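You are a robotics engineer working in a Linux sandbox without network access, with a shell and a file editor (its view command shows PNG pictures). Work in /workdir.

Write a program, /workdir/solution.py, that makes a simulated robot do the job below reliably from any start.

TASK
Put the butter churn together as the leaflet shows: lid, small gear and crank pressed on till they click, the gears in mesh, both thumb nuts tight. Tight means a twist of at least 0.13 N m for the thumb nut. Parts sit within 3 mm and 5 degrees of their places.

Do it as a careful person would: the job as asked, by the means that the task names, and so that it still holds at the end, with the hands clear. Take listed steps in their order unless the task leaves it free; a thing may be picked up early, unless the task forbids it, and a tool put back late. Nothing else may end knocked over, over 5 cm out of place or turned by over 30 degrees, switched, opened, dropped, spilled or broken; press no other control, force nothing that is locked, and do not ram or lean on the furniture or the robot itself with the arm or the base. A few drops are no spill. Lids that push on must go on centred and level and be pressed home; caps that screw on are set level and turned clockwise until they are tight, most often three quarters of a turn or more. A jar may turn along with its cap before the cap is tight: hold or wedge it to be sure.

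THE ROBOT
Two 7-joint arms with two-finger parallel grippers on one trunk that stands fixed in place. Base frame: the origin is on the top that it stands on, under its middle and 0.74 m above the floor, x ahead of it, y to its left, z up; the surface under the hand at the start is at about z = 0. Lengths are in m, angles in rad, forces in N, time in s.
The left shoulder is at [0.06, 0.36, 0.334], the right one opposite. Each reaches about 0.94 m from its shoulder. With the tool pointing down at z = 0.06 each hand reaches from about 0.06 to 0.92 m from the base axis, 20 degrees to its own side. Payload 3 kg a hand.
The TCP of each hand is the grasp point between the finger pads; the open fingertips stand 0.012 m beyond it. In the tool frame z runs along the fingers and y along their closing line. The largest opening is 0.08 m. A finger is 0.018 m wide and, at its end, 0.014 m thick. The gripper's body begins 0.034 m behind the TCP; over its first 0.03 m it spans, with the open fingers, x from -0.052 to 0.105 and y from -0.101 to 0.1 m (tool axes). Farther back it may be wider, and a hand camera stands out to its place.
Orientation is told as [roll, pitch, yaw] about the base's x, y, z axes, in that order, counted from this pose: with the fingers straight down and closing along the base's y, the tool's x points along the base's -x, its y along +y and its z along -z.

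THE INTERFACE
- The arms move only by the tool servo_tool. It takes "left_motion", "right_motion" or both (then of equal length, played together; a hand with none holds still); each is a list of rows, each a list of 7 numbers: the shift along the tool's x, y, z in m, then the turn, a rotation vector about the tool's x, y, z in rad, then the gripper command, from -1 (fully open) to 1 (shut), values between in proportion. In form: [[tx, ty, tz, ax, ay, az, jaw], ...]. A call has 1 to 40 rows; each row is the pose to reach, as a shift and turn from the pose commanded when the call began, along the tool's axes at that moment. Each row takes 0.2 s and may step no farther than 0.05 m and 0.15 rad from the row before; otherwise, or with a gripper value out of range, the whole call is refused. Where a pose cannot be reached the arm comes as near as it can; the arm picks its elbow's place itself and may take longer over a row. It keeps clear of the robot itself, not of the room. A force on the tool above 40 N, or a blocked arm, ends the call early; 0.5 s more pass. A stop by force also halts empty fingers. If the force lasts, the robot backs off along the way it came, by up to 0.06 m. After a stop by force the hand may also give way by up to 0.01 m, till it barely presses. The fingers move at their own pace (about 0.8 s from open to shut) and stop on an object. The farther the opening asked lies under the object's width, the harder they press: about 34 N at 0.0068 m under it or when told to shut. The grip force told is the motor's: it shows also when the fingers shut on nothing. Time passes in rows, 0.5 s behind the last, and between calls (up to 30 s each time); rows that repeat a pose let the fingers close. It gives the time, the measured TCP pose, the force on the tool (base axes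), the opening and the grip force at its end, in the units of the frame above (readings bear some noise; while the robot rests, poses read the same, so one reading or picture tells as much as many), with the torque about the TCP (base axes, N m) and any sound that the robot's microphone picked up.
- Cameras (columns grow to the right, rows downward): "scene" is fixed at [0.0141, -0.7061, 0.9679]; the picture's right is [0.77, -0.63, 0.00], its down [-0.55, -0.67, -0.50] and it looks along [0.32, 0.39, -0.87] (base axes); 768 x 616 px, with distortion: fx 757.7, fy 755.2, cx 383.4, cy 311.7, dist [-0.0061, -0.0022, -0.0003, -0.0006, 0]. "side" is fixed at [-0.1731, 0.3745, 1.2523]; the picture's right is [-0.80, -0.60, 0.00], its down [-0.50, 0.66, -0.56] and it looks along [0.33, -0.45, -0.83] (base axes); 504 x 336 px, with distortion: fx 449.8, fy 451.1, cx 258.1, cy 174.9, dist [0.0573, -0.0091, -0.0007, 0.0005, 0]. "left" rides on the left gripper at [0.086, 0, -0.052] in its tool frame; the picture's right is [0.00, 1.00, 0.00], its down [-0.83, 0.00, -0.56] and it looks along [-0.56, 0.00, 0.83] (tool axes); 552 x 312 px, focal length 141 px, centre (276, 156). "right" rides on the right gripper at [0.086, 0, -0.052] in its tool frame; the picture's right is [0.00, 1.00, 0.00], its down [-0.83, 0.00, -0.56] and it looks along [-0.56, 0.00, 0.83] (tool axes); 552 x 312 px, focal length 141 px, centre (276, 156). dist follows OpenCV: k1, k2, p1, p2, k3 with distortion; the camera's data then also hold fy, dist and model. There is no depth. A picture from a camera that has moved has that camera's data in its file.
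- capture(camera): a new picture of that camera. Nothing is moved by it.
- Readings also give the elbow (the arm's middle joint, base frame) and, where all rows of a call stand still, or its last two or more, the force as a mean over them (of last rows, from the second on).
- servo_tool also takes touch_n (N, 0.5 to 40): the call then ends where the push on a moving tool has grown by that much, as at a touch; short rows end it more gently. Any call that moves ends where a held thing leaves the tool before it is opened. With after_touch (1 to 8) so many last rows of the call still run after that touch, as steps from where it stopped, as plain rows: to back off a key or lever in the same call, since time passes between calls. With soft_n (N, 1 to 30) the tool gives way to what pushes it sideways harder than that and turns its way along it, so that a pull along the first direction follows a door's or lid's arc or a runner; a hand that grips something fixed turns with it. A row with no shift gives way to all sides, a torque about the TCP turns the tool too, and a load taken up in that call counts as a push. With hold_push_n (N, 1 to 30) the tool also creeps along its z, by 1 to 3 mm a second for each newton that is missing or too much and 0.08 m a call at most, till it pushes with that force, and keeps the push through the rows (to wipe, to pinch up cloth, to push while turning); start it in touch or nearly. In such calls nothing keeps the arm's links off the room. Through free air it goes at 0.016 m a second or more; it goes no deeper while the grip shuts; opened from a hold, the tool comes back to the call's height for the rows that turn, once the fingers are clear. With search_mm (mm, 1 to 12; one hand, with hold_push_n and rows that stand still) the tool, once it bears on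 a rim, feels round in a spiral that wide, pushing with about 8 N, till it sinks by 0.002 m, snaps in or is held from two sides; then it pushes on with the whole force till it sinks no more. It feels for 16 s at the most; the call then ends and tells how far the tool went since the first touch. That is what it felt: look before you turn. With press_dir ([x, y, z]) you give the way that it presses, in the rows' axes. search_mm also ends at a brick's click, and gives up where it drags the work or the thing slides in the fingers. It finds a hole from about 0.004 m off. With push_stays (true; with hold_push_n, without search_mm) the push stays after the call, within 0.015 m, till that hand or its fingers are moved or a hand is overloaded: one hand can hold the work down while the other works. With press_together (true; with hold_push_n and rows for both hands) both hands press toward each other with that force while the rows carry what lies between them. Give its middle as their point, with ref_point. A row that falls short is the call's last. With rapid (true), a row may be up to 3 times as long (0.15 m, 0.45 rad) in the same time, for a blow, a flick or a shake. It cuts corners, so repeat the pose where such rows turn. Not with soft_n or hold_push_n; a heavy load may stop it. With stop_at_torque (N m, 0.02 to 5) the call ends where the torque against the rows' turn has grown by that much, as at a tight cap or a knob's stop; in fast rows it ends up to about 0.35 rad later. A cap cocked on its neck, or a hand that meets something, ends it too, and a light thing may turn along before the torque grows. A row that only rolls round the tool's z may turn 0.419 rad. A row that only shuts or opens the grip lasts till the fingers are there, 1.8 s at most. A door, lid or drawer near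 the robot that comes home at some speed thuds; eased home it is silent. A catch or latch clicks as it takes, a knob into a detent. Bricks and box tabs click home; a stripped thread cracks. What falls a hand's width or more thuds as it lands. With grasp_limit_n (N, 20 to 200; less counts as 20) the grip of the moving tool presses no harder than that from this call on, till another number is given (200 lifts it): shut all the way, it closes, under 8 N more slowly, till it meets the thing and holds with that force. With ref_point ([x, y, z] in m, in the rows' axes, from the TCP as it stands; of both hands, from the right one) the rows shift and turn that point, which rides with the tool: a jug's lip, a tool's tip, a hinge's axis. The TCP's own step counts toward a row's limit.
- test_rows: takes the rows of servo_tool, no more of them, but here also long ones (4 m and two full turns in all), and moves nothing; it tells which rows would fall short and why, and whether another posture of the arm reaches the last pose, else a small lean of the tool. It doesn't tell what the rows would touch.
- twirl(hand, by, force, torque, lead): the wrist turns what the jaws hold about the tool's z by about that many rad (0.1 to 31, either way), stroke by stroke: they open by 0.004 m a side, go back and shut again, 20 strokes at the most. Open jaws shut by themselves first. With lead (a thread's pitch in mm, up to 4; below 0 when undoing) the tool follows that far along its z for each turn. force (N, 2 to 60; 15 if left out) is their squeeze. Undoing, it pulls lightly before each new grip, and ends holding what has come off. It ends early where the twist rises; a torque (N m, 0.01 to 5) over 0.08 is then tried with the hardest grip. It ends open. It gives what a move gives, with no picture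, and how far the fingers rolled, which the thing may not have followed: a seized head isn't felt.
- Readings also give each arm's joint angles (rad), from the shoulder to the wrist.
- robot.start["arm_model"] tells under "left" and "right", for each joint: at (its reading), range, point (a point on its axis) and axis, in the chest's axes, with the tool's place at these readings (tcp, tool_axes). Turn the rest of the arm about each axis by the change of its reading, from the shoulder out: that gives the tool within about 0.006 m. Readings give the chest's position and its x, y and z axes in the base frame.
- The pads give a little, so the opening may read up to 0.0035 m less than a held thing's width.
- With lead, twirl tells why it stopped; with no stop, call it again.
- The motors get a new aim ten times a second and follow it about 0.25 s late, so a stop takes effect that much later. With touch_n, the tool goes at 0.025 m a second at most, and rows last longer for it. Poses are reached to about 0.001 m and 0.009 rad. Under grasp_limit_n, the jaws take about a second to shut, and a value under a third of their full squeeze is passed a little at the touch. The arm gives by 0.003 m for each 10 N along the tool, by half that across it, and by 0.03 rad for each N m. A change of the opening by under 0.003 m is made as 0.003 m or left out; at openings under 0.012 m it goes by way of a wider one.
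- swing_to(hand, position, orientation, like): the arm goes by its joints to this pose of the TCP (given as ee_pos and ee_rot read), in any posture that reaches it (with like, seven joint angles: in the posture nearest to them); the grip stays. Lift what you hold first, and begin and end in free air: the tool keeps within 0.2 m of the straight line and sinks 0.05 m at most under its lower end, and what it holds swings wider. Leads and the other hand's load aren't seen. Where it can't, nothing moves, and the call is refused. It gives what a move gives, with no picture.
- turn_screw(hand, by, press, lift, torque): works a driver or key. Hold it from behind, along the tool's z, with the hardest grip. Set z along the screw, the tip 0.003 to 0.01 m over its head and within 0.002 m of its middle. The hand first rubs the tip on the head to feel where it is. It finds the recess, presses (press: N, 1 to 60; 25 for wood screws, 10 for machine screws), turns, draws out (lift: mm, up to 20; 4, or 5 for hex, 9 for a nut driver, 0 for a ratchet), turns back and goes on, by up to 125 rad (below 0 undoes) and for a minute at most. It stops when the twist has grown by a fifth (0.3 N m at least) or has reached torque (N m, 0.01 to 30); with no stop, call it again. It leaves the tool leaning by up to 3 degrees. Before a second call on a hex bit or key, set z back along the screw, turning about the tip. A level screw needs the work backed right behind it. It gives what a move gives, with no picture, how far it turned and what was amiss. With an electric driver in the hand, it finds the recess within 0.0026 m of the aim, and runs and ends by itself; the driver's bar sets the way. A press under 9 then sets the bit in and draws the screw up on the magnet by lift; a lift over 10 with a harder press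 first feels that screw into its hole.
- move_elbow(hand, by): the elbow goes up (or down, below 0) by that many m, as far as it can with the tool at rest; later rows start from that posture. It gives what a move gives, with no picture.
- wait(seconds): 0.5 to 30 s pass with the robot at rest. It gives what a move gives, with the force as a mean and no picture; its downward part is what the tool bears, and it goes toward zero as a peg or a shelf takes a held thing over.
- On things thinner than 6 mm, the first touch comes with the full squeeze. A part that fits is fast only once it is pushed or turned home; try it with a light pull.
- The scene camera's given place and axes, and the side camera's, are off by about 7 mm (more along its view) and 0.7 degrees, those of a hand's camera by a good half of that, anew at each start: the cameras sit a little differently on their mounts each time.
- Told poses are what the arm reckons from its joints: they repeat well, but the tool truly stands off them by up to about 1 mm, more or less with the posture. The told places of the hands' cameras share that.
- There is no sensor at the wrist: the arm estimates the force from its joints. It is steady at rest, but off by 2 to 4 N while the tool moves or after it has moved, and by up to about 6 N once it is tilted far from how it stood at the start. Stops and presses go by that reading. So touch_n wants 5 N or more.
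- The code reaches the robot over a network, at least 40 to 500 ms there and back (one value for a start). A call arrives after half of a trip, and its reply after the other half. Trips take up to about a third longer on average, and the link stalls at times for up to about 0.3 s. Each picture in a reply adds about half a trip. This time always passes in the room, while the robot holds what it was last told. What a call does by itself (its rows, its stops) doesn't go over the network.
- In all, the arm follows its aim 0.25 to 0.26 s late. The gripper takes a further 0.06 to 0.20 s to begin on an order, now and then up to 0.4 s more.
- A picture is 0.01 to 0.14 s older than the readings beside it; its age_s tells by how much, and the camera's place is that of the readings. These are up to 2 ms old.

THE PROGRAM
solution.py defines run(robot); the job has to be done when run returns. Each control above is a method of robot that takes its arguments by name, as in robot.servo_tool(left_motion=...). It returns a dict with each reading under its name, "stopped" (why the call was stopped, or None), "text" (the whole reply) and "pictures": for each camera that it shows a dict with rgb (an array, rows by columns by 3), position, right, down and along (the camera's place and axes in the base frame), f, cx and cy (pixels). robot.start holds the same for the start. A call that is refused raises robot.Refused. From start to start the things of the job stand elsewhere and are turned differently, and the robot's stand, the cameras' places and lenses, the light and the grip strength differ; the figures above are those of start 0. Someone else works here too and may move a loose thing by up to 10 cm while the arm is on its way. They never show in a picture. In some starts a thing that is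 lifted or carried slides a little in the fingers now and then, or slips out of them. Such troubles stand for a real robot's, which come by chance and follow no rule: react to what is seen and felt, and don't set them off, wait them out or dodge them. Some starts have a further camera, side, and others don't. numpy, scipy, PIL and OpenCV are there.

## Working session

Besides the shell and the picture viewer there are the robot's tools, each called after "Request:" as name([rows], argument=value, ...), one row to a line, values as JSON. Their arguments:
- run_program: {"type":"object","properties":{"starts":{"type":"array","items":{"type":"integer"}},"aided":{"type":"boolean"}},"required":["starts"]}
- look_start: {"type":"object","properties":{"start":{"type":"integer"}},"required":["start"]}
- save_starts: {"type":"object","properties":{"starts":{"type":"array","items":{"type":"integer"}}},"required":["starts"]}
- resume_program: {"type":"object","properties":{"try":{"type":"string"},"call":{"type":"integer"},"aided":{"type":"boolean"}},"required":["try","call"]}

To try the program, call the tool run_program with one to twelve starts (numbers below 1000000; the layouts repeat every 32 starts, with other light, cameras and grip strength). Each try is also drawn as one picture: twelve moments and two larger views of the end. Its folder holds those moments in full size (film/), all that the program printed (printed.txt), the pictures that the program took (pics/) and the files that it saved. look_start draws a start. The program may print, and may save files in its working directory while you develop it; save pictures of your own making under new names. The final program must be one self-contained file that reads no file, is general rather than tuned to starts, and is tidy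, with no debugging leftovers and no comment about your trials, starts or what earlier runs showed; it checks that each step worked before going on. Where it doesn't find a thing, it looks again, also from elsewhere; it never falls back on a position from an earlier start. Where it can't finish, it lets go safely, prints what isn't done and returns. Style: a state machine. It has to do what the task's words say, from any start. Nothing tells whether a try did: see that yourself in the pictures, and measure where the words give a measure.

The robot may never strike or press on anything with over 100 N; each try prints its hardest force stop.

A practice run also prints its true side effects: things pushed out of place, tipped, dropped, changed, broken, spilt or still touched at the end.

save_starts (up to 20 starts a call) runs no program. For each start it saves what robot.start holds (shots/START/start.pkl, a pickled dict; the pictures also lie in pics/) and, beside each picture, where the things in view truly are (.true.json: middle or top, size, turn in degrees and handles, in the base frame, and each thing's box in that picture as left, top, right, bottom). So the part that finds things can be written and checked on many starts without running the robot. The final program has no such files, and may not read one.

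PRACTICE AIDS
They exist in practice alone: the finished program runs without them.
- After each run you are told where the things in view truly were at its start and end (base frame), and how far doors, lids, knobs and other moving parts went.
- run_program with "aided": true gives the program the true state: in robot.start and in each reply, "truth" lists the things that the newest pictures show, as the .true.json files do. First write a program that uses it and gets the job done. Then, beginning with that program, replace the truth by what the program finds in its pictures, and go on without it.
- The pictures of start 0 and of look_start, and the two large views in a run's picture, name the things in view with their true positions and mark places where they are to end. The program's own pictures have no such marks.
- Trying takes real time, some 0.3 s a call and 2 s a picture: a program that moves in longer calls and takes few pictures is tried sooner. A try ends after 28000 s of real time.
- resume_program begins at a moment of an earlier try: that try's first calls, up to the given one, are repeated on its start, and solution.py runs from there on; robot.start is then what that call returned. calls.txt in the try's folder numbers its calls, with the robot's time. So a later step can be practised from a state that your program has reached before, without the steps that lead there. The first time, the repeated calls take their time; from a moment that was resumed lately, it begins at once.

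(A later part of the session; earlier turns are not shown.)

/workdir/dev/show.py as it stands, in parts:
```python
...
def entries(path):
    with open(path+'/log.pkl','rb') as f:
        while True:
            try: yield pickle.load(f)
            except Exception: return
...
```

Request:
run_program(starts=[214,224,193,172], aided=true)

```text
start 214: the program ran to its end; ended at 1803 s after 896 calls; force stops 1, the hardest at 45 N; side effects: none; picture: runs/034_start214/film.png
truly, at the start (base frame, m): butter churn jar middle [0.402, -0.141, 0.063], turned 96.0 degrees; maple paddle middle [0.269, -0.322, 0.074], turned -69.0 degrees; large gear middle [0.144, -0.211, 0.029], turned -58.0 degrees; gear bridge middle [0.433, -0.353, 0.005], turned -44.0 degrees; black sleeve middle [0.186, -0.01, 0.016], turned -76.0 degrees; black sleeve middle [0.095, 0.122, 0.016], turned -41.0 degrees; butter churn lid middle [0.625, -0.321, 0.034], turned 141.0 degrees; small gear middle [0.235, 0.085, 0.008], turned -141.0 degrees; thumb nut middle [0.702, -0.419, 0.007], turned 8.0 degrees; thumb nut middle [0.556, -0.422, 0.007], turned 166.0 degrees; butter churn crank middle [0.486, -0.513, 0.012], turned 65.0 degrees; butter churn leaflet middle [0.629, -0.03, 0.133], turned -39.0 degrees
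truly, at the end (base frame, m): butter churn jar middle [0.383, -0.113, 0.063], turned 47.0 degrees; maple paddle middle [0.383, -0.113, 0.082], turned -114.0 degrees; large gear middle [0.348, -0.103, 0.171], turned -104.0 degrees; gear bridge middle [0.364, -0.107, 0.167], turned 74.0 degrees; black sleeve middle [0.395, -0.073, 0.146], turned -118.0 degrees; black sleeve middle [0.372, -0.154, 0.146], turned 89.0 degrees; butter churn lid middle [0.383, -0.113, 0.151], turned 74.0 degrees; small gear middle [0.383, -0.113, 0.151], turned 117.0 degrees; thumb nut middle [0.371, -0.153, 0.178], turned 158.0 degrees; thumb nut middle [0.394, -0.072, 0.178], turned -79.0 degrees; butter churn crank middle [0.328, -0.124, 0.208], turned -135.0 degrees
stage: the sleeve is no longer held as it was taken
plan: the sleeve was not found
pick: the thumb nut is no longer held as it was taken
The butter churn is put together.
[calls 896 sim 1803 real 2434 cpu 484]

start 224: the program ran to its end; ended at 1699 s after 928 calls; force stops 0; side effects: none; picture: runs/034_start224/film.png
truly, at the start (base frame, m): butter churn jar middle [0.231, -0.254, 0.063], turned 158.0 degrees; maple paddle middle [0.492, -0.096, 0.074], turned 70.0 degrees; large gear middle [0.193, 0.073, 0.029], turned 67.0 degrees; gear bridge middle [0.324, -0.418, 0.005], turned -81.0 degrees; black sleeve middle [0.442, -0.193, 0.016], turned 138.0 degrees; black sleeve middle [0.367, 0.088, 0.016], turned 110.0 degrees; butter churn lid middle [0.479, -0.311, 0.034], turned -101.0 degrees; small gear middle [0.272, 0.155, 0.008], turned 104.0 degrees; thumb nut middle [0.529, -0.48, 0.007], turned 94.0 degrees; thumb nut middle [0.539, -0.596, 0.007], turned 161.0 degrees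; butter churn crank middle [0.226, -0.581, 0.012], turned 96.0 degrees; butter churn leaflet middle [0.686, -0.265, 0.133], turned -89.0 degrees
truly, at the end (base frame, m): butter churn jar middle [0.252, -0.251, 0.063], turned 141.0 degrees; maple paddle middle [0.252, -0.251, 0.082], turned 52.0 degrees; large gear middle [0.287, -0.242, 0.171], turned -16.0 degrees; gear bridge middle [0.272, -0.246, 0.166], turned -76.0 degrees; black sleeve middle [0.262, -0.292, 0.146], turned 88.0 degrees; black sleeve middle [0.241, -0.21, 0.146], turned 91.0 degrees; butter churn lid middle [0.252, -0.251, 0.151], turned -76.0 degrees; small gear middle [0.252, -0.251, 0.151], turned 151.0 degrees; thumb nut middle [0.242, -0.21, 0.178], turned -92.0 degrees; thumb nut middle [0.262, -0.292, 0.178], turned -14.0 degrees; butter churn crank middle [0.307, -0.222, 0.208], turned 46.0 degrees
aim: the small gear is no longer held as it was taken
pick: the fingers did not close on the thumb nut
pick: the crank is no longer held as it was taken
The butter churn is put together.
[calls 928 sim 1698 real 2230 cpu 393]

start 193: the program ran to its end; ended at 1363 s after 826 calls; force stops 0; side effects: none; picture: runs/034_start193/film.png
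truly, at the start (base frame, m): butter churn jar middle [0.179, -0.23, 0.063], turned 160.0 degrees; maple paddle middle [0.19, 0.132, 0.074], turned -134.0 degrees; large gear middle [0.216, 0.001, 0.029], turned 47.0 degrees; gear bridge middle [0.375, -0.295, 0.005], turned -34.0 degrees; black sleeve middle [0.043, 0.106, 0.016], turned -65.0 degrees; black sleeve middle [-0.051, 0.097, 0.016], turned 121.0 degrees; butter churn lid middle [0.473, -0.127, 0.034], turned -38.0 degrees; small gear middle [0.286, -0.094, 0.008], turned -163.0 degrees; thumb nut middle [0.542, -0.406, 0.007], turned 75.0 degrees; thumb nut middle [0.225, -0.405, 0.007], turned -78.0 degrees; butter churn crank middle [0.539, -0.267, 0.012], turned 158.0 degrees; butter churn leaflet middle [0.518, 0.101, 0.133], turned -47.0 degrees
truly, at the end (base frame, m): butter churn jar middle [0.24, -0.271, 0.063], turned 71.0 degrees; maple paddle middle [0.24, -0.271, 0.082], turned -22.0 degrees; large gear middle [0.256, -0.304, 0.171], turned -20.0 degrees; gear bridge middle [0.249, -0.29, 0.167], turned -154.0 degrees; black sleeve middle [0.203, -0.289, 0.146], turned 99.0 degrees; black sleeve middle [0.277, -0.252, 0.146], turned -25.0 degrees; butter churn lid middle [0.24, -0.271, 0.151], turned -154.0 degrees; small gear middle [0.24, -0.271, 0.151], turned 48.0 degrees; thumb nut middle [0.203, -0.29, 0.178], turned -119.0 degrees; thumb nut middle [0.278, -0.253, 0.178], turned -113.0 degrees; butter churn crank middle [0.229, -0.294, 0.208], turned 160.0 degrees
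The butter churn is put together.
[calls 826 sim 1363 real 2033 cpu 294]

start 172: the program ran to its end; ended at 1212 s after 656 calls; force stops 1, the hardest at 40 N; side effects: none; picture: runs/034_start172/film.png
truly, at the start (base frame, m): butter churn jar middle [0.397, 0.008, 0.063], turned -100.0 degrees; maple paddle middle [0.389, 0.42, 0.074], turned 13.0 degrees; large gear middle [0.416, 0.169, 0.029], turned 64.0 degrees; gear bridge middle [0.309, -0.171, 0.005], turned -86.0 degrees; black sleeve middle [0.494, -0.011, 0.016], turned -102.0 degrees; black sleeve middle [0.219, 0.093, 0.016], turned 57.0 degrees; butter churn lid middle [0.432, -0.156, 0.034], turned 96.0 degrees; small gear middle [0.279, 0.026, 0.008], turned 156.0 degrees; thumb nut middle [0.298, -0.286, 0.007], turned -154.0 degrees; thumb nut middle [0.398, -0.332, 0.007], turned 60.0 degrees; butter churn crank middle [0.162, -0.063, 0.012], turned 157.0 degrees; butter churn leaflet middle [0.629, 0.085, 0.133], turned -89.0 degrees
truly, at the end (base frame, m): butter churn jar middle [0.424, 0.024, 0.063], turned -143.0 degrees; maple paddle middle [0.423, 0.025, 0.082], turned -94.0 degrees; large gear middle [0.392, 0.042, 0.171], turned -11.0 degrees; gear bridge middle [0.406, 0.034, 0.167], turned 61.0 degrees; black sleeve middle [0.403, -0.013, 0.146], turned -103.0 degrees; black sleeve middle [0.444, 0.061, 0.146], turned 35.0 degrees; butter churn lid middle [0.424, 0.024, 0.151], turned 61.0 degrees; small gear middle [0.423, 0.025, 0.151], turned -79.0 degrees; thumb nut middle [0.403, -0.013, 0.178], turned 166.0 degrees; thumb nut middle [0.444, 0.061, 0.178], turned 92.0 degrees; butter churn crank middle [0.416, 0.028, 0.209], turned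 -29.0 degrees
The butter churn is put together.
[calls 656 sim 1212 real 1747 cpu 250]
```

View /workdir/runs/034_start193/film.png

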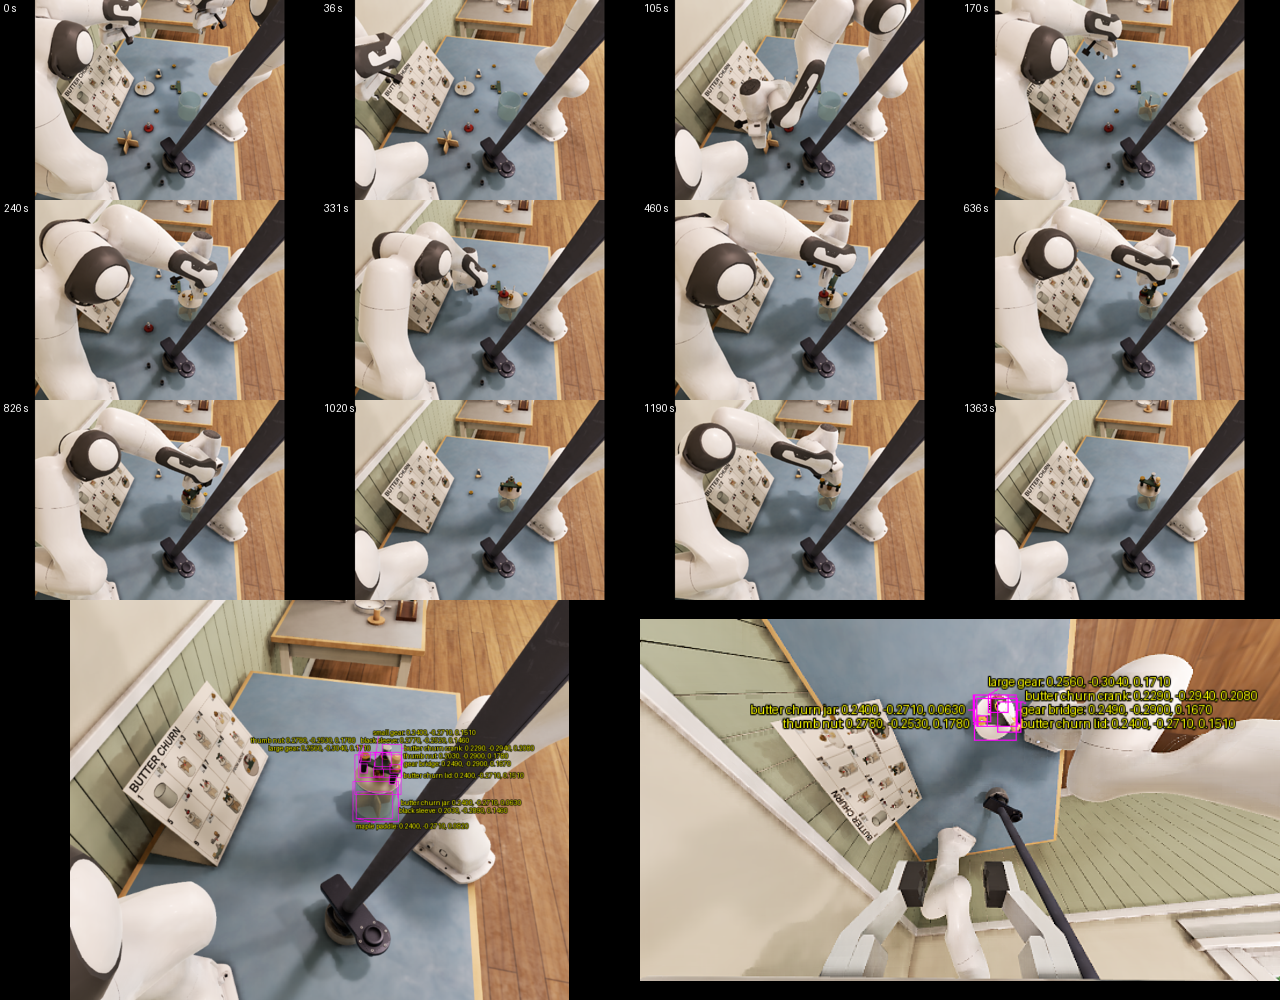

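```bash
cd /workdir && cat dev/t38.py && ls -la runs/034_start*/ && grep -n -i "stop" runs/034_start214/calls.txt | grep -i -v touch | head -20; head -5 runs/034_start214/calls.txt
```

```text
import sys,glob,numpy as np
sys.path.insert(0,'/workdir/dev')
from show import entries
np.set_printoptions(precision=1,suppress=True,linewidth=220)
w=lambda a:(a+180)%360-180
for path in sorted(sum([glob.glob('runs/'+p+'*') for p in sys.argv[1].split(',')],[])):
    st=None; out=''
    for n,name,kw,r in entries(path):
        if name=='note':
            if r[1]=='state':
                if st=='TIGHTEN': print(path[5:],out)
                st=r[2]; out=''; first=None
            continue
        if st!='TIGHTEN' or name=='capture': continue
        s='left' if 'left_motion' in kw or kw.get('hand')=='left' else 'right'
        rows=kw.get(s+'_motion',[]); p=np.array(r[s+'_ee_pos']); T=r.get('truth') or []
        nut=[t for t in T if t['name']=='thumb nut' and np.linalg.norm(t['centre']-p)<0.03]; br=[t for t in T if t['name']=='gear bridge']
        if nut and br:
            c=np.array(nut[0]['centre'][:2])*1e3
            if first is None: first=c,br[0]['yaw']
            if rows and rows[-1][6]==1 and rows[-1][5]>0.1: out+=f" {rows[-1][5]:.1f}:({(c-first[0])[0]:.0f},{(c-first[0])[1]:.0f},{w(br[0]['yaw']-first[1]):.0f}°)"
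runs/034_start172/:
total 35532
drwxr-xr-x   4 agent agent     4096 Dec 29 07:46 .
drwxr-xr-x 105 agent agent     4096 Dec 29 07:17 ..
-rw-r--r--   1 agent agent    14540 Jan  1  1970 calls.txt
drwxr-xr-x   2 agent agent     4096 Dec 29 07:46 film
-rw-r--r--   1 agent agent  1325250 Jan  1  1970 film.png
-rw-r--r--   1 agent agent 34898991 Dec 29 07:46 log.pkl
drwxr-xr-x   2 agent agent    12288 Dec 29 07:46 pics
-rw-r--r--   1 agent agent       73 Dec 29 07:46 printed.txt
-rw-r--r--   1 agent agent   110518 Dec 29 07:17 solution.py

runs/034_start193/:
total 43428
drwxr-xr-x   4 agent agent     4096 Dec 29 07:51 .
drwxr-xr-x 105 agent agent     4096 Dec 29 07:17 ..
-rw-r--r--   1 agent agent    18433 Jan  1  1970 calls.txt
drwxr-xr-x   2 agent agent     4096 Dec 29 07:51 film
-rw-r--r--   1 agent agent  1491776 Jan  1  1970 film.png
-rw-r--r--   1 agent agent 42810252 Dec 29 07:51 log.pkl
drwxr-xr-x   2 agent agent    12288 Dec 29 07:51 pics
-rw-r--r--   1 agent agent       73 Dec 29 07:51 printed.txt
-rw-r--r--   1 agent agent   110518 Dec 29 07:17 solution.py

runs/034_start214/:
total 58148
drwxr-xr-x   4 agent agent     4096 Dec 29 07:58 .
drwxr-xr-x 105 agent agent     4096 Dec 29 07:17 ..
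-rw-r--r--   1 agent agent    19863 Jan  1  1970 calls.txt
drwxr-xr-x   2 agent agent     4096 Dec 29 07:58 film
-rw-r--r--   1 agent agent  1597463 Jan  1  1970 film.png
-rw-r--r--   1 agent agent 57772325 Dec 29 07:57 log.pkl
drwxr-xr-x   2 agent agent    20480 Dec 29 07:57 pics
-rw-r--r--   1 agent agent      210 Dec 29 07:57 printed.txt
-rw-r--r--   1 agent agent   110518 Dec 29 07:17 solution.py

runs/034_start224/:
total 55656
drwxr-xr-x   4 agent agent     4096 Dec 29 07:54 .
drwxr-xr-x 105 agent agent     4096 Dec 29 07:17 ..
-rw-r--r--   1 agent agent    20560 Jan  1  1970 calls.txt
drwxr-xr-x   2 agent agent     4096 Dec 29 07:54 film
-rw-r--r--   1 agent agent  1496526 Jan  1  1970 film.png
-rw-r--r--   1 agent agent 55310150 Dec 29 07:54 log.pkl
drwxr-xr-x   2 agent agent    20480 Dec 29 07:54 pics
-rw-r--r--   1 agent agent      226 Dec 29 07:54 printed.txt
-rw-r--r--   1 agent agent   110518 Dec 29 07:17 solution.py
1 1.1 s servo_tool
2 5.0 s swing_to
3 6.8 s swing_to
4 7.1 s capture
5 9.2 s swing_to
```

```bash
cd /workdir && export OMP_NUM_THREADS=1 && timeout 300 python dev/t38.py 034; timeout 300 python dev/t34.py 034 5
```

```text
034_start172  4.9:(0,0,1°) 4.9:(-1,1,1°) 4.9:(-1,1,1°) 4.9:(-1,1,1°) 4.9:(0,1,1°) 4.9:(0,1,1°) 4.0:(0,2,1°) 0.3:(0,2,1°) 0.3:(0,2,1°) 0.3:(-1,2,1°) 0.3:(-1,3,1°) 0.3:(-1,3,1°) 0.3:(-1,4,1°) 0.3:(-1,5,1°) 0.3:(-1,6,1°) 0.3:(-1,6,1°) 0.3:(-1,6,1°) 0.3:(-1,7,1°) 0.3:(-2,7,1°) 0.3:(-2,8,1°) 0.3:(-2,8,0°) 0.3:(-2,9,0°) 0.1:(-1,10,-1°) 0.3:(0,11,-2°) 0.3:(0,12,-2°)
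034_start172  4.7:(0,0,0°) 4.7:(0,0,0°) 4.7:(0,0,0°) 4.7:(0,0,1°) 4.7:(1,-1,2°) 4.7:(1,-1,2°) 4.7:(1,-1,2°) 0.3:(1,-2,2°) 0.3:(1,-2,2°) 0.3:(2,-3,2°) 0.3:(2,-3,3°) 0.3:(2,-4,3°) 0.3:(2,-3,3°) 0.3:(2,-4,3°) 0.3:(2,-4,3°) 0.3:(1,-3,3°) 0.3:(1,-3,3°) 0.3:(1,-3,3°) 0.3:(2,-4,3°) 0.3:(1,-4,3°) 0.3:(1,-4,3°) 0.3:(3,-4,-2°) 0.3:(5,-4,-13°) 0.1:(7,-5,-21°) 0.1:(9,-4,-29°) 0.3:(11,-5,-44°)
034_start193  1.6:(0,-1,0°) 1.6:(0,-1,0°) 1.6:(0,-1,0°) 0.3:(1,-3,0°) 1.6:(1,-2,0°) 1.6:(1,-2,-1°) 0.3:(1,-4,-1°) 1.6:(0,-2,-1°) 1.6:(0,-3,-2°) 1.6:(0,-3,-2°) 1.6:(-3,-4,-3°) 1.6:(-6,-6,-6°) 1.6:(-9,-7,-7°) 1.6:(-10,-8,-8°) 1.6:(-12,-9,-9°) 1.6:(-15,-10,-11°) 1.6:(-17,-11,-12°) 1.6:(-18,-12,-13°) 1.6:(-19,-12,-13°) 0.3:(-18,-12,-14°) 1.6:(-18,-12,-14°) 1.6:(-18,-12,-14°) 0.3:(-18,-12,-14°) 1.6:(-18,-13,-14°) 1.6:(-19,-13,-15°) 1.6:(-18,-13,-15°) 1.6:(-19,-13,-15°) 1.6:(-19,-14,-15°) 0.8:(-19,-13,-15°) 0.3:(-19,-14,-17°) 0.3:(-18,-15,-17°) 0.3:(-19,-15,-17°) 0.3:(-19,-15,-17°) 0.3:(-19,-16,-18°) 0.3:(-18,-17,-18°) 0.3:(-19,-15,-19°) 0.3:(-17,-16,-23°) 0.1:(-15,-18,-30°) 0.3:(-14,-20,-38°) 0.1:(-13,-22,-45°) 0.3:(-10,-24,-56°) 0.3:(-8,-24,-61°) 0.3:(-6,-25,-73°)
034_start193  4.9:(2,-1,-1°) 4.9:(3,-1,-2°) 4.9:(4,-2,-3°) 0.3:(4,-2,-3°) 4.9:(6,-3,-4°) 0.3:(7,-4,-5°) 4.9:(9,-5,-6°) 4.9:(10,-6,-7°) 4.9:(11,-6,-8°) 0.3:(12,-7,-8°) 4.9:(13,-8,-10°) 4.9:(15,-9,-11°) 2.9:(15,-9,-11°) 0.3:(17,-10,-12°) 0.3:(17,-11,-13°) 0.3:(19,-12,-14°) 0.3:(19,-13,-15°) 0.3:(20,-13,-15°) 0.3:(20,-13,-15°) 0.3:(21,-14,-17°) 0.3:(22,-15,-18°) 0.3:(24,-17,-20°) 0.1:(25,-18,-22°)
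034_start214  4.9:(3,3,-3°) 4.9:(6,4,-6°) 4.9:(7,7,-8°) 4.9:(10,9,-11°) 4.9:(12,12,-15°) 4.9:(16,14,-19°) 4.2:(20,17,-22°) 0.3:(21,19,-25°) 0.3:(22,20,-25°) 0.3:(22,20,-25°) 0.3:(22,21,-25°) 0.3:(22,21,-26°) 0.3:(22,22,-27°) 0.3:(23,24,-30°) 0.3:(24,25,-30°) 0.3:(24,26,-32°) 0.3:(24,26,-32°) 0.3:(24,26,-32°) 0.3:(24,27,-32°) 0.3:(24,28,-32°) 0.3:(24,30,-35°) 0.3:(25,32,-39°) 0.3:(26,32,-40°) 0.1:(27,33,-44°) 0.3:(28,34,-54°) 0.1:(28,37,-61°)
034_start214  4.9:(-1,0,0°) 0.3:(0,-1,1°) 4.9:(0,-2,1°) 4.9:(1,-3,2°) 4.9:(2,-4,3°) 4.9:(4,-5,4°) 4.9:(7,-7,7°) 4.9:(9,-8,8°) 4.8:(10,-9,9°) 0.3:(12,-11,11°) 0.3:(12,-12,12°) 0.3:(12,-13,12°) 0.3:(12,-14,12°) 0.3:(12,-14,12°) 0.3:(12,-14,12°) 0.3:(12,-14,11°) 0.3:(12,-15,12°) 0.3:(12,-15,12°) 0.3:(13,-16,12°) 0.1:(13,-16,12°)
034_start224  4.9:(1,0,0°) 4.9:(1,0,0°) 0.3:(1,0,-1°) 4.9:(1,0,-1°) 4.9:(1,0,-1°) 0.3:(1,-1,-1°) 0.3:(1,-2,-2°) 4.9:(-1,0,-4°) 4.9:(-1,-2,-4°) 4.9:(-1,0,-4°) 4.2:(-2,-1,-5°) 0.3:(-2,-4,-6°) 0.3:(-3,-5,-7°) 0.3:(-3,-4,-7°) 0.3:(-2,-5,-7°) 0.3:(-2,-5,-7°) 0.3:(-2,-4,-7°) 0.3:(-2,-5,-7°) 0.3:(-2,-5,-10°) 0.3:(0,-6,-16°) 0.1:(1,-7,-20°)
034_start224  4.9:(0,0,0°) 4.9:(-1,0,0°) 4.9:(-1,1,0°) 4.9:(-2,1,1°) 4.9:(-2,1,1°) 4.9:(-2,2,2°) 4.9:(-4,2,4°) 0.9:(-4,2,4°) 0.3:(-4,2,4°) 0.3:(-4,2,4°) 0.3:(-4,2,4°) 0.3:(-5,2,4°) 0.3:(-4,2,4°) 0.3:(-4,2,4°) 0.3:(-4,2,4°) 0.3:(-4,2,4°) 0.3:(-4,2,3°) 0.1:(-4,1,3°)
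start172 left free [0.  0.1 0.2]  37.9 tw0.18 nut-3 jar-1 F15 g39 | 38.2 tw0.21 nut-4 jar0 F16 g39 | 38.4 tw0.18 nut-1 jar-1 F20 g40 | 38.7 tw0.14 nut0 jar-1 F16 g38 | 39.0 tw0.38 nut-4 jar0 F17 g39 
start172 left free [0.  0.  0.1]  37.9 tw0.1 nut-11 jar-5 F21 g38 | 38.2 tw0.26 nut-6 jar-11 F21 g39 | 38.3 tw0.2 nut0 jar-8 F21 g39 | 38.5 tw0.13 nut-1 jar-8 F22 g39 | 38.8 tw0.2 nut-3 jar-15 F18 g39 
start193 left free [0.  0.1 0.2]  36.1 tw0.24 nut-9 jar-8 F17 g45 | 36.2 tw0.06 nut0 jar-7 F18 g45 | 36.4 tw0.18 nut0 jar-11 F18 g45 | 36.7 tw0.05 nut-1 jar-5 F12 g45 | 37.0 tw0.27 nut1 jar-12 F14 g45 
start193 left free [0. 0. 0.]  34.9 tw-0.05 nut-21 jar0 F21 g45 | 35.2 tw0.02 nut-19 jar-2 F16 g45 | 35.5 tw0.15 nut-19 jar-1 F20 g44 | 35.8 tw0.34 nut-16 jar-2 F15 g45 | 36.0 tw0.29 nut-2 jar-2 F15 g45 
start214 right free [0.  0.1 0.1]  38.4 tw0.13 nut-9 jar-4 F17 g35 | 38.7 tw0.28 nut-4 jar-1 F16 g34 | 38.9 tw0.13 nut-1 jar-4 F18 g35 | 39.2 tw0.24 nut-2 jar-10 F12 g35 | 39.4 tw0.17 nut0 jar-7 F20 g35 
start214 right free [0.  0.  0.1]  35.3 tw0.01 nut-18 jar-1 F23 g35 | 35.6 tw0.01 nut-20 jar1 F22 g35 | 35.9 tw0.08 nut-17 jar0 F18 g35 | 36.2 tw0.28 nut-15 jar0 F17 g35 | 36.4 tw0.25 nut-1 jar0 F18 g35 
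start224 left free [0.  0.  0.1]  34.8 tw-0.02 nut-18 jar0 F16 g39 | 35.1 tw0.04 nut-18 jar0 F14 g39 | 35.4 tw0.14 nut-13 jar-3 F13 g39 | 35.7 tw0.21 nut-10 jar-6 F15 g39 | 35.9 tw0.33 nut-1 jar-4 F13 g39 
start224 left free [0. 0. 0.]  35.1 tw0.04 nut-18 jar0 F19 g39 | 35.4 tw0.06 nut-19 jar0 F19 g39 | 35.7 tw0.18 nut-16 jar0 F18 g39 | 36.0 tw0.29 nut-9 jar-1 F14 g39 | 36.2 tw0.22 nut-1 jar0 F17 g39 
```

```bash
cd /workdir && export OMP_NUM_THREADS=1 && cat > dev/t44.py <<'E'
import sys,glob,numpy as np
sys.path.insert(0,'/workdir/dev')
from show import entries
np.set_printoptions(precision=1,suppress=True,linewidth=220)
for path in sorted(sum([glob.glob('runs/'+p+'*') for p in sys.argv[1].split(',')],[])):
    st=None; jar=None
    for n,name,kw,r in entries(path):
        if name=='note':
            if r[1]=='state': st=r[2],r[3]
            continue
        if not isinstance(r,dict): continue
        if r.get('stopped') and 'force' in r['stopped'].lower() : print(path[5:],n,st,{k:v for k,v in kw.items() if 'motion' not in k},r['stopped'][:120])
        for t in r.get('truth') or []:
            if t['name']=='butter churn jar':
                c=np.array(t['centre'][:2])*1e3
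                if jar is None: jar=c
                if np.linalg.norm(c-jar)>8: print(path[5:],n,st,'jar moved',c-jar); jar=c
E
timeout 300 python dev/t44.py 034
```

```text
034_start172 39 ('SEAT', 0) {'touch_n': 10} stopped in row 39 (left hand): the force on the tool changed by as much as was asked; the commanded pose now lies on the
034_start172 60 ('SEAT', 1) {'touch_n': 10} stopped in row 20 (left hand): the force on the tool changed by as much as was asked; the commanded pose now lies on the
034_start172 61 ('PRESS', 1) {'touch_n': 28} stopped in row 17 (left hand): the force on the tool changed by as much as was asked; the commanded pose now lies on the
034_start172 62 ('MAKE_ROOM', 1) jar moved [-14.  12.]
034_start172 87 ('STAGE', 2) {'touch_n': 6} stopped in row 14 (right hand): the force on the tool changed by as much as was asked; the commanded pose now lies on th
034_start172 107 ('SEAT', 2) {'touch_n': 10} stopped in row 10 (right hand): the force on the tool changed by as much as was asked; the commanded pose now lies on th
034_start172 108 ('PRESS', 2) {'touch_n': 28} stopped in row 13 (right hand): the force on the tool changed by as much as was asked; the commanded pose now lies on th
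034_start172 110 ('PRESS', 2) {'touch_n': 35} stopped in row 17 (right hand): the force on the tool changed by as much as was asked; the commanded pose now lies on th
034_start172 112 ('PRESS', 2) {'touch_n': 39} stopped in row 19 (right hand): the force on the tool passed its limit at 40 N (the readings are from after the stop); t
034_start172 135 ('SEAT', 3) {'touch_n': 10} stopped in row 13 (right hand): the force on the tool changed by as much as was asked; the commanded pose now lies on th
034_start172 156 ('SEAT', 4) {'touch_n': 10} stopped in row 28 (right hand): the force on the tool changed by as much as was asked; the commanded pose now lies on th
034_start172 176 ('STAGE', 5) {'touch_n': 6} stopped in row 15 (right hand): the force on the tool changed by as much as was asked; the commanded pose now lies on th
034_start172 196 ('SEAT', 5) {'touch_n': 10} stopped in row 28 (right hand): the force on the tool changed by as much as was asked; the commanded pose now lies on th
034_start172 220 ('SEAT', 6) {'touch_n': 10} stopped in row 11 (left hand): the force on the tool changed by as much as was asked; the commanded pose now lies on the
034_start172 223 ('SEAT', 6) {'touch_n': 10} stopped in row 3 (left hand): the force on the tool changed by as much as was asked; the commanded pose now lies on the 
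034_start172 246 ('SEAT', 7) {'touch_n': 10} stopped in row 7 (left hand): the force on the tool changed by as much as was asked; the commanded pose now lies on the 
034_start172 346 ('TIGHTEN', 7) jar moved [-1.  8.]
034_start172 413 ('STAGE', 8) {'touch_n': 6} stopped in row 17 (left hand): the force on the tool changed by as much as was asked; the commanded pose now lies on the
034_start172 432 ('SEAT', 8) {'touch_n': 10} stopped in row 8 (left hand): the force on the tool changed by as much as was asked; the commanded pose now lies on the 
034_start172 569 ('TIGHTEN', 8) jar moved [14.  2.]
034_start172 574 ('TIGHTEN', 8) jar moved [ 8. -1.]
034_start172 584 ('TIGHTEN', 8) jar moved [20. -5.]
034_start172 629 ('STAGE', 9) {'touch_n': 6} stopped in row 8 (left hand): the force on the tool changed by as much as was asked; the commanded pose now lies on the 
034_start172 649 ('SEAT', 9) {'touch_n': 10} stopped in row 9 (left hand): the force on the tool changed by as much as was asked; the commanded pose now lies on the 
034_start172 650 ('PRESS', 9) {'touch_n': 28} stopped in row 14 (left hand): the force on the tool changed by as much as was asked; the commanded pose now lies on the
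034_start193 49 ('STAGE', 0) {'touch_n': 6} stopped in row 17 (right hand): the force on the tool changed by as much as was asked; the commanded pose now lies on th
034_start193 70 ('SEAT', 0) {'touch_n': 10} stopped in row 39 (left hand): the force on the tool changed by as much as was asked; the commanded pose now lies on the
034_start193 93 ('SEAT', 1) {'touch_n': 10} stopped in row 21 (left hand): the force on the tool changed by as much as was asked; the commanded pose now lies on the
034_start193 94 ('PRESS', 1) {'touch_n': 28} stopped in row 14 (left hand): the force on the tool changed by as much as was asked; the commanded pose now lies on the
034_start193 115 ('SEAT', 2) {'touch_n': 10} stopped in row 11 (left hand): the force on the tool changed by as much as was asked; the commanded pose now lies on the
034_start193 116 ('PRESS', 2) {'touch_n': 28} stopped in row 15 (left hand): the force on the tool changed by as much as was asked; the commanded pose now lies on the
034_start193 141 ('SEAT', 3) {'touch_n': 10} stopped in row 7 (left hand): the force on the tool changed by as much as was asked; the commanded pose now lies on the 
034_start193 144 ('SEAT', 3) {'touch_n': 10} stopped in row 3 (left hand): the force on the tool changed by as much as was asked; the commanded pose now lies on the 
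034_start193 168 ('STAGE', 4) {'touch_n': 6} stopped in row 16 (right hand): the force on the tool changed by as much as was asked; the commanded pose now lies on th
034_start193 188 ('SEAT', 4) {'touch_n': 10} stopped in row 28 (left hand): the force on the tool changed by as much as was asked; the commanded pose now lies on the
034_start193 220 ('STAGE', 5) {'touch_n': 6} stopped in row 14 (left hand): the force on the tool changed by as much as was asked; the commanded pose now lies on the
034_start193 241 ('SEAT', 5) {'touch_n': 10} stopped in row 28 (left hand): the force on the tool changed by as much as was asked; the commanded pose now lies on the
034_start193 264 ('SEAT', 6) {'touch_n': 10} stopped in row 20 (left hand): the force on the tool changed by as much as was asked; the commanded pose now lies on the
034_start193 287 ('STAGE', 7) {'touch_n': 6} stopped in row 16 (right hand): the force on the tool changed by as much as was asked; the commanded pose now lies on th
034_start193 307 ('SEAT', 7) {'touch_n': 10} stopped in row 6 (left hand): the force on the tool changed by as much as was asked; the commanded pose now lies on the 
034_start193 311 ('SEAT', 7) {'touch_n': 10} stopped in row 4 (left hand): the force on the tool changed by as much as was asked; the commanded pose now lies on the 
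034_start193 355 ('TIGHTEN', 7) jar moved [ 4. -7.]
034_start193 407 ('TIGHTEN', 7) jar moved [-7. -4.]
034_start193 564 ('TIGHTEN', 7) jar moved [11. -6.]
034_start193 576 ('TIGHTEN', 7) jar moved [14. -5.]
034_start193 581 ('TIGHTEN', 7) jar moved [ 9. -4.]
034_start193 595 ('TIGHTEN', 7) jar moved [15. -9.]
034_start193 618 ('STAGE', 8) {'touch_n': 6} stopped in row 15 (right hand): the force on the tool changed by as much as was asked; the commanded pose now lies on th
034_start193 639 ('SEAT', 8) {'touch_n': 10} stopped in row 9 (left hand): the force on the tool changed by as much as was asked; the commanded pose now lies on the 
034_start193 707 ('TIGHTEN', 8) jar moved [ 9. -3.]
034_start193 798 ('STAGE', 9) {'touch_n': 6} stopped in row 15 (right hand): the force on the tool changed by as much as was asked; the commanded pose now lies on th
034_start193 820 ('SEAT', 9) {'touch_n': 10} stopped in row 9 (left hand): the force on the tool changed by as much as was asked; the commanded pose now lies on the 
034_start214 43 ('STAGE', 0) {'touch_n': 6} stopped in row 17 (left hand): the force on the tool changed by as much as was asked; the commanded pose now lies on the
034_start214 64 ('SEAT', 0) {'touch_n': 10} stopped in row 39 (left hand): the force on the tool changed by as much as was asked; the commanded pose now lies on the
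034_start214 87 ('SEAT', 1) {'touch_n': 10} stopped in row 20 (right hand): the force on the tool changed by as much as was asked; the commanded pose now lies on th
034_start214 90 ('PRESS', 1) {'touch_n': 35} stopped in row 16 (right hand): the force on the tool passed its limit at 45 N (the readings are from after the stop); t
034_start214 113 ('SEAT', 2) {'touch_n': 10} stopped in row 11 (right hand): the force on the tool changed by as much as was asked; the commanded pose now lies on th
034_start214 114 ('PRESS', 2) {'touch_n': 28} stopped in row 14 (right hand): the force on the tool changed by as much as was asked; the commanded pose now lies on th
034_start214 137 ('SEAT', 3) {'touch_n': 10} stopped in row 11 (left hand): the force on the tool changed by as much as was asked; the commanded pose now lies on the
034_start214 149 ('SEAT', 3) {'touch_n': 10} stopped in row 6 (left hand): the force on the tool changed by as much as was asked; the commanded pose now lies on the 
034_start214 152 ('SEAT', 3) {'touch_n': 10} stopped in row 3 (left hand): the force on the tool changed by as much as was asked; the commanded pose now lies on the 
034_start214 173 ('SEAT', 4) {'touch_n': 10} stopped in row 6 (left hand): the force on the tool changed by as much as was asked; the commanded pose now lies on the 
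034_start214 175 ('SEAT', 4) jar moved [-8.  6.]
034_start214 177 ('SEAT', 4) {'touch_n': 10} stopped in row 3 (left hand): the force on the tool changed by as much as was asked; the commanded pose now lies on the 
034_start214 363 ('STAGE', 5) {'touch_n': 6} stopped in row 16 (right hand): the force on the tool changed by as much as was asked; the commanded pose now lies on th
034_start214 384 ('STAGE', 5) {'touch_n': 6} stopped in row 16 (right hand): the force on the tool changed by as much as was asked; the commanded pose now lies on th
034_start214 405 ('SEAT', 5) {'touch_n': 10} stopped in row 28 (right hand): the force on the tool changed by as much as was asked; the commanded pose now lies on th
034_start214 426 ('SEAT', 6) {'touch_n': 10} stopped in row 20 (right hand): the force on the tool changed by as much as was asked; the commanded pose now lies on th
034_start214 448 ('SEAT', 7) {'touch_n': 10} stopped in row 8 (right hand): the force on the tool changed by as much as was asked; the commanded pose now lies on the
034_start214 480 ('TIGHTEN', 7) jar moved [1. 8.]
034_start214 525 ('TIGHTEN', 7) jar moved [2. 8.]
034_start214 570 ('TIGHTEN', 7) jar moved [-5.  8.]
034_start214 595 ('TIGHTEN', 7) jar moved [-9.  7.]
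034_start214 678 ('STAGE', 8) {'touch_n': 6} stopped in row 14 (right hand): the force on the tool changed by as much as was asked; the commanded pose now lies on th
034_start214 698 ('STAGE', 8) {'touch_n': 6} stopped in row 16 (right hand): the force on the tool changed by as much as was asked; the commanded pose now lies on th
034_start214 718 ('SEAT', 8) {'touch_n': 10} stopped in row 7 (right hand): the force on the tool changed by as much as was asked; the commanded pose now lies on the
034_start214 836 ('TIGHTEN', 8) jar moved [ 0. -9.]
034_start214 863 ('STAGE', 9) {'touch_n': 6} stopped in row 16 (right hand): the force on the tool changed by as much as was asked; the commanded pose now lies on th
034_start214 889 ('SEAT', 9) {'touch_n': 10} stopped in row 9 (right hand): the force on the tool changed by as much as was asked; the commanded pose now lies on the
034_start214 890 ('PRESS', 9) {'touch_n': 28} stopped in row 13 (right hand): the force on the tool changed by as much as was asked; the commanded pose now lies on th
034_start224 42 ('SEAT', 0) {'touch_n': 10} stopped in row 39 (left hand): the force on the tool changed by as much as was asked; the commanded pose now lies on the
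034_start224 65 ('SEAT', 1) {'touch_n': 10} stopped in row 21 (left hand): the force on the tool changed by as much as was asked; the commanded pose now lies on the
034_start224 66 ('PRESS', 1) {'touch_n': 28} stopped in row 14 (left hand): the force on the tool changed by as much as was asked; the commanded pose now lies on the
034_start224 91 ('STAGE', 2) {'touch_n': 6} stopped in row 16 (right hand): the force on the tool changed by as much as was asked; the commanded pose now lies on th
034_start224 175 ('STAGE', 2) {'touch_n': 6} stopped in row 15 (left hand): the force on the tool changed by as much as was asked; the commanded pose now lies on the
034_start224 197 ('STAGE', 2) {'touch_n': 6} stopped in row 15 (left hand): the force on the tool changed by as much as was asked; the commanded pose now lies on the
034_start224 215 ('STAGE', 2) {'touch_n': 6} stopped in row 15 (left hand): the force on the tool changed by as much as was asked; the commanded pose now lies on the
034_start224 234 ('STAGE', 2) {'touch_n': 6} stopped in row 14 (left hand): the force on the tool changed by as much as was asked; the commanded pose now lies on the
034_start224 263 ('SEAT', 2) {'touch_n': 10} stopped in row 7 (left hand): the force on the tool changed by as much as was asked; the commanded pose now lies on the 
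034_start224 266 ('SEAT', 2) {'touch_n': 10} stopped in row 4 (left hand): the force on the tool changed by as much as was asked; the commanded pose now lies on the 
034_start224 267 ('PRESS', 2) {'touch_n': 28} stopped in row 16 (left hand): the force on the tool changed by as much as was asked; the commanded pose now lies on the
034_start224 291 ('STAGE', 3) {'touch_n': 6} stopped in row 14 (right hand): the force on the tool changed by as much as was asked; the commanded pose now lies on th
034_start224 316 ('SEAT', 3) {'touch_n': 10} stopped in row 10 (left hand): the force on the tool changed by as much as was asked; the commanded pose now lies on the
034_start224 319 ('SEAT', 3) {'touch_n': 10} stopped in row 3 (left hand): the force on the tool changed by as much as was asked; the commanded pose now lies on the 
034_start224 343 ('SEAT', 4) {'touch_n': 10} stopped in row 28 (left hand): the force on the tool changed by as much as was asked; the commanded pose now lies on the
034_start224 364 ('SEAT', 5) {'touch_n': 10} stopped in row 28 (left hand): the force on the tool changed by as much as was asked; the commanded pose now lies on the
034_start224 389 ('STAGE', 6) {'touch_n': 6} stopped in row 15 (right hand): the force on the tool changed by as much as was asked; the commanded pose now lies on th
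034_start224 412 ('SEAT', 6) {'touch_n': 10} stopped in row 21 (left hand): the force on the tool changed by as much as was asked; the commanded pose now lies on the
034_start224 492 ('STAGE', 7) {'touch_n': 6} stopped in row 15 (right hand): the force on the tool changed by as much as was asked; the commanded pose now lies on th
034_start224 515 ('SEAT', 7) {'touch_n': 10} stopped in row 9 (left hand): the force on the tool changed by as much as was asked; the commanded pose now lies on the 
034_start224 630 ('TIGHTEN', 7) jar moved [ 9. -2.]
034_start224 660 ('STAGE', 8) {'touch_n': 6} stopped in row 14 (right hand): the force on the tool changed by as much as was asked; the commanded pose now lies on th
034_start224 683 ('SEAT', 8) {'touch_n': 10} stopped in row 9 (left hand): the force on the tool changed by as much as was asked; the commanded pose now lies on the 
034_start224 869 ('STAGE', 9) {'touch_n': 6} stopped in row 16 (right hand): the force on the tool changed by as much as was asked; the commanded pose now lies on th
034_start224 889 ('STAGE', 9) {'touch_n': 6} stopped in row 15 (right hand): the force on the tool changed by as much as was asked; the commanded pose now lies on th
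034_start224 917 ('SEAT', 9) {'touch_n': 10} stopped in row 7 (left hand): the force on the tool changed by as much as was asked; the commanded pose now lies on the 
034_start224 919 ('SEAT', 9) jar moved [10.  7.]
034_start224 921 ('SEAT', 9) {'touch_n': 10} stopped in row 3 (left hand): the force on the tool changed by as much as was asked; the commanded pose now lies on the 
034_start224 922 ('PRESS', 9) {'touch_n': 28} stopped in row 21 (left hand): the force on the tool changed by as much as was asked; the commanded pose now lies on the
```

```bash
cd /workdir && export OMP_NUM_THREADS=1 && cat dev/t34.py; timeout 300 python dev/t34.py 034 10 | sed 's/ g[0-9]*//g; s/free \[[^]]*\]//' | sed -n '2,3p;5p'; ls runs | tail -50 | tr '\n' ' '
```

```text
import sys,glob,numpy as np
sys.path.insert(0,'/workdir/dev')
from show import entries
w=lambda a:(a+180)%360-180
for path in sorted(sum([glob.glob('runs/'+p+'*') for p in sys.argv[1].split(',')],[])):
    rows=[]; prev=None; free=[]
    for n,name,kw,r in entries(path):
        if name=='note':
            if r[1]=='state':
                if rows and r[2]!='TIGHTEN':
                    tw=[x[1] for x in rows[:-4]]
                    print(path[-8:],s,'free',np.round([np.mean(tw),np.std(tw),np.max(tw)],2) if tw else '', '|'.join(f' {a} tw{b} nut{c} jar{d} F{e} g{f} ' for a,b,c,d,e,f in rows[-int(sys.argv[2]):])); rows=[]
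                st=r[2]
            if r[1]=='push': F=r[2]
            if r[1]=='stroke':
                if cur and prev: rows.append((r[2],r[4],round(w(cur[0]-cur[1]-prev[0]+prev[1])),round(w(cur[1]-prev[1])),F,gf))
                prev=cur
        elif name!='capture':
            s='left' if 'left_motion' in kw or kw.get('hand')=='left' else 'right'
            p=np.array(r[s+'_ee_pos']); T=r.get('truth') or []
            if r[s+'_grip_force']>5: gf=round(r[s+'_grip_force'])
            nut=[t for t in T if t['name']=='thumb nut' and np.linalg.norm(t['centre']-p)<0.03]; br=[t for t in T if t['name']=='gear bridge']
            cur=(nut[0]['yaw'],br[0]['yaw']) if nut and br else None
start172 left   36.2 tw-0.01 nut-19 jar0 F23 | 36.5 tw0.06 nut-19 jar0 F23 | 36.8 tw0.02 nut-20 jar0 F22 | 37.2 tw0.06 nut-18 jar0 F21 | 37.5 tw0.09 nut-9 jar0 F18 | 37.9 tw0.1 nut-11 jar-5 F21 | 38.2 tw0.26 nut-6 jar-11 F21 | 38.3 tw0.2 nut0 jar-8 F21 | 38.5 tw0.13 nut-1 jar-8 F22 | 38.8 tw0.2 nut-3 jar-15 F18 
start193 left   34.7 tw-0.07 nut-19 jar-1 F18 | 35.0 tw0.07 nut-20 jar-1 F17 | 35.3 tw0.1 nut-17 jar0 F16 | 35.6 tw0.22 nut-11 jar-4 F16 | 35.7 tw0.18 nut0 jar-7 F14 | 36.1 tw0.24 nut-9 jar-8 F17 | 36.2 tw0.06 nut0 jar-7 F18 | 36.4 tw0.18 nut0 jar-11 F18 | 36.7 tw0.05 nut-1 jar-5 F12 | 37.0 tw0.27 nut1 jar-12 F14 
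start214 right   36.6 tw-0.01 nut-20 jar0 F20 | 37.0 tw-0.01 nut-19 jar0 F20 | 37.3 tw-0.01 nut-18 jar0 F20 | 37.7 tw-0.04 nut-11 jar0 F18 | 38.0 tw0.09 nut-15 jar-3 F20 | 38.4 tw0.13 nut-9 jar-4 F17 | 38.7 tw0.28 nut-4 jar-1 F16 | 38.9 tw0.13 nut-1 jar-4 F18 | 39.2 tw0.24 nut-2 jar-10 F12 | 39.4 tw0.17 nut0 jar-7 F20 
023_start71 023_start73 023_start74 023_start75 023_start77 023_start78 024_start102 024_start105 024_start108 024_start90 024_start93 024_start97 025_start102 026_start103 026_start107 026_start109 026_start111 026_start117 026_start140 027_start132 027_start144 027_start148 027_start155 027_start156 027_start159 028_start111 028_start117 028_start161 028_start169 028_start174 028_start186 029_start117 029_start169 029_start194 029_start202 029_start209 029_start210 030_start194 031_start10 032_start10 033_start214 033_start215 033_start216 033_start217 033_start222 033_start224 034_start172 034_start193 034_start214 034_start224 
```

```bash
cd /workdir && export OMP_NUM_THREADS=1 && cat > dev/t45.py <<'E'
import sys,glob,numpy as np
sys.path.insert(0,'/workdir/dev')
from show import entries
np.set_printoptions(precision=1,suppress=True,linewidth=220)
path,lo,hi=sys.argv[1],int(sys.argv[2]),int(sys.argv[3])
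for n,name,kw,r in entries(path):
    if not lo<=n<=hi: continue
    if name=='note':
        if r[1] in('track','state','hold','aim'): print('   ',r[1:])
        continue
    if name=='capture': print(n,'capture'); continue
    s='left' if 'left_motion' in kw or kw.get('hand')=='left' else 'right'
    rows=kw.get(s+'_motion',[[0]*7]); p=np.array(r[s+'_ee_pos']); T=r.get('truth') or []
    nut=[t for t in T if t['name']=='thumb nut' and np.linalg.norm(t['centre']-p)<0.05]
    if nut: print(n,'roll %.1f jaw %.1f'%tuple(rows[-1][5:7]),'tcp',p*1e3,'yaw %.0f'%np.degrees(r[s+'_ee_rot'][2]),'nut-tcp',(np.array(nut[0]['centre'])-p)*1e3,'F',np.array(r[s+'_wrist_force']))
E
timeout 300 python dev/t45.py runs/034_start214 446 476
```

```text
446 capture
    ('hold', np.float64(1.6), np.float64(1.62), array([ 0.5, -0.1,  0. ]), array([-1. , -0.2,  0.9]), array([ 0., -1.,  0.]))
    ('aim', array([-0.8, -0.6, -0.6]))
447 roll -0.0 jaw 1.0 tcp [ 369.7 -100.8  205.8] yaw -133 nut-tcp [ 0.3  0.8 -8.8] F [-0.4  1.8 -0.7]
    ('state', 'SEAT', 7)
448 roll -0.0 jaw 1.0 tcp [370.1 -99.5 192.2] yaw -133 nut-tcp [ 0.9  0.5 -8.2] F [-0.2  0.8  1.1]
    ('state', 'TIGHTEN', 7)
449 roll 0.0 jaw 0.1 tcp [ 370.1 -100.8  192.1] yaw -133 nut-tcp [-0.1  1.8 -8.1] F [0.4 1.2 0.4]
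450 capture
    ('track', np.True_, array([-0.7,  0.1]), np.float64(122.4))
451 roll -0.0 jaw 0.1 tcp [371.5 -98.2 187.6] yaw -133 nut-tcp [-1.5 -0.8 -3.6] F [ 0.   1.8 -0.1]
452 roll 4.9 jaw 1.0 tcp [372.3 -95.6 186.9] yaw -54 nut-tcp [ 0.7 -0.4 -3.9] F [-0.8  7.   6.1]
453 roll 0.0 jaw 0.1 tcp [372.3 -95.3 186.8] yaw -54 nut-tcp [ 0.7 -0.7 -3.8] F [0.5 0.7 0.5]
454 roll 0.0 jaw 0.1 tcp [371.6 -98.3 187.6] yaw -54 nut-tcp [ 1.4  2.3 -4.6] F [0.4 0.6 0.4]
455 capture
    ('track', np.True_, array([2.6, 3.2]), np.float64(119.5))
456 roll -0.1 jaw 0.1 tcp [373.8 -95.6 187.9] yaw -48 nut-tcp [-0.8 -0.4 -4.9] F [-0.5  1.2 -1.4]
457 roll -4.8 jaw 0.1 tcp [373.8 -95.2 187.4] yaw -133 nut-tcp [-0.8 -0.8 -4.4] F [ 0.5  2.  -0.5]
458 roll -0.0 jaw 0.1 tcp [374.4 -96.1 187.4] yaw -134 nut-tcp [-1.4  0.1 -4.4] F [ 0.7  0.9 -0.5]
459 roll 4.9 jaw 1.0 tcp [375.1 -93.7 186.3] yaw -54 nut-tcp [ 0.9 -1.3 -3.3] F [-1.7  7.4  7. ]
460 roll 0.0 jaw 0.1 tcp [374.8 -93.1 185.7] yaw -54 nut-tcp [ 0.2 -0.9 -3.7] F [ 0.2 -0.3  0.6]
461 roll 0.0 jaw 0.1 tcp [374.4 -96.  187.3] yaw -54 nut-tcp [ 0.6  2.  -5.3] F [-0.8  0.7  0.2]
462 capture
    ('track', np.True_, array([2.2, 2.8]), np.float64(116.7))
463 roll -0.1 jaw 0.1 tcp [376.2 -92.7 187.8] yaw -50 nut-tcp [-1.2 -1.3 -5.8] F [-0.1  1.5  0.1]
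464 roll -4.8 jaw 0.1 tcp [376.4 -92.4 187.7] yaw -133 nut-tcp [-1.4 -1.6 -5.7] F [-0.6  1.6 -0.8]
465 roll 0.0 jaw 0.1 tcp [376.1 -93.3 187.6] yaw -134 nut-tcp [-1.1 -0.7 -5.6] F [-0.4  0.7  0.2]
466 roll 4.9 jaw 1.0 tcp [376.8 -91.1 186.7] yaw -54 nut-tcp [ 0.2 -0.9 -5.7] F [-1.5  7.4  6.4]
467 roll 0.0 jaw 0.1 tcp [376.7 -91.1 186.6] yaw -54 nut-tcp [ 0.3 -0.9 -5.6] F [ 0.4  0.  -0.8]
468 roll 0.0 jaw 0.1 tcp [376.2 -93.  188.2] yaw -54 nut-tcp [ 0.8  1.  -7.2] F [-1.5  0.6 -0.5]
469 capture
    ('track', np.True_, array([2. , 1.7]), np.float64(114.5))
470 roll -0.1 jaw 0.1 tcp [377.8 -91.1 187.2] yaw -49 nut-tcp [-0.8 -0.9 -6.2] F [0.7 0.4 0.1]
471 roll -4.8 jaw 0.1 tcp [378.  -90.8 187.2] yaw -133 nut-tcp [-1.  -1.2 -6.2] F [-0.7  1.2 -0.4]
472 roll 0.0 jaw 0.1 tcp [378.1 -90.9 187.2] yaw -134 nut-tcp [-1.1 -1.1 -6.2] F [-0.7  0.4  0.3]
473 roll 4.9 jaw 1.0 tcp [379.2 -88.8 186.6] yaw -54 nut-tcp [ 0.8 -1.2 -5.6] F [-2.6  7.7  7.1]
474 roll 0.0 jaw 0.1 tcp [379.  -88.3 186.3] yaw -55 nut-tcp [ 0.  -0.7 -5.3] F [-0.2 -0.1  1.1]
475 roll 0.0 jaw 0.1 tcp [378.6 -91.3 187. ] yaw -55 nut-tcp [ 0.4  2.3 -6. ] F [0.3 0.6 0.5]
476 capture
    ('track', np.True_, array([2.3, 2.5]), np.float64(111.7))
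```

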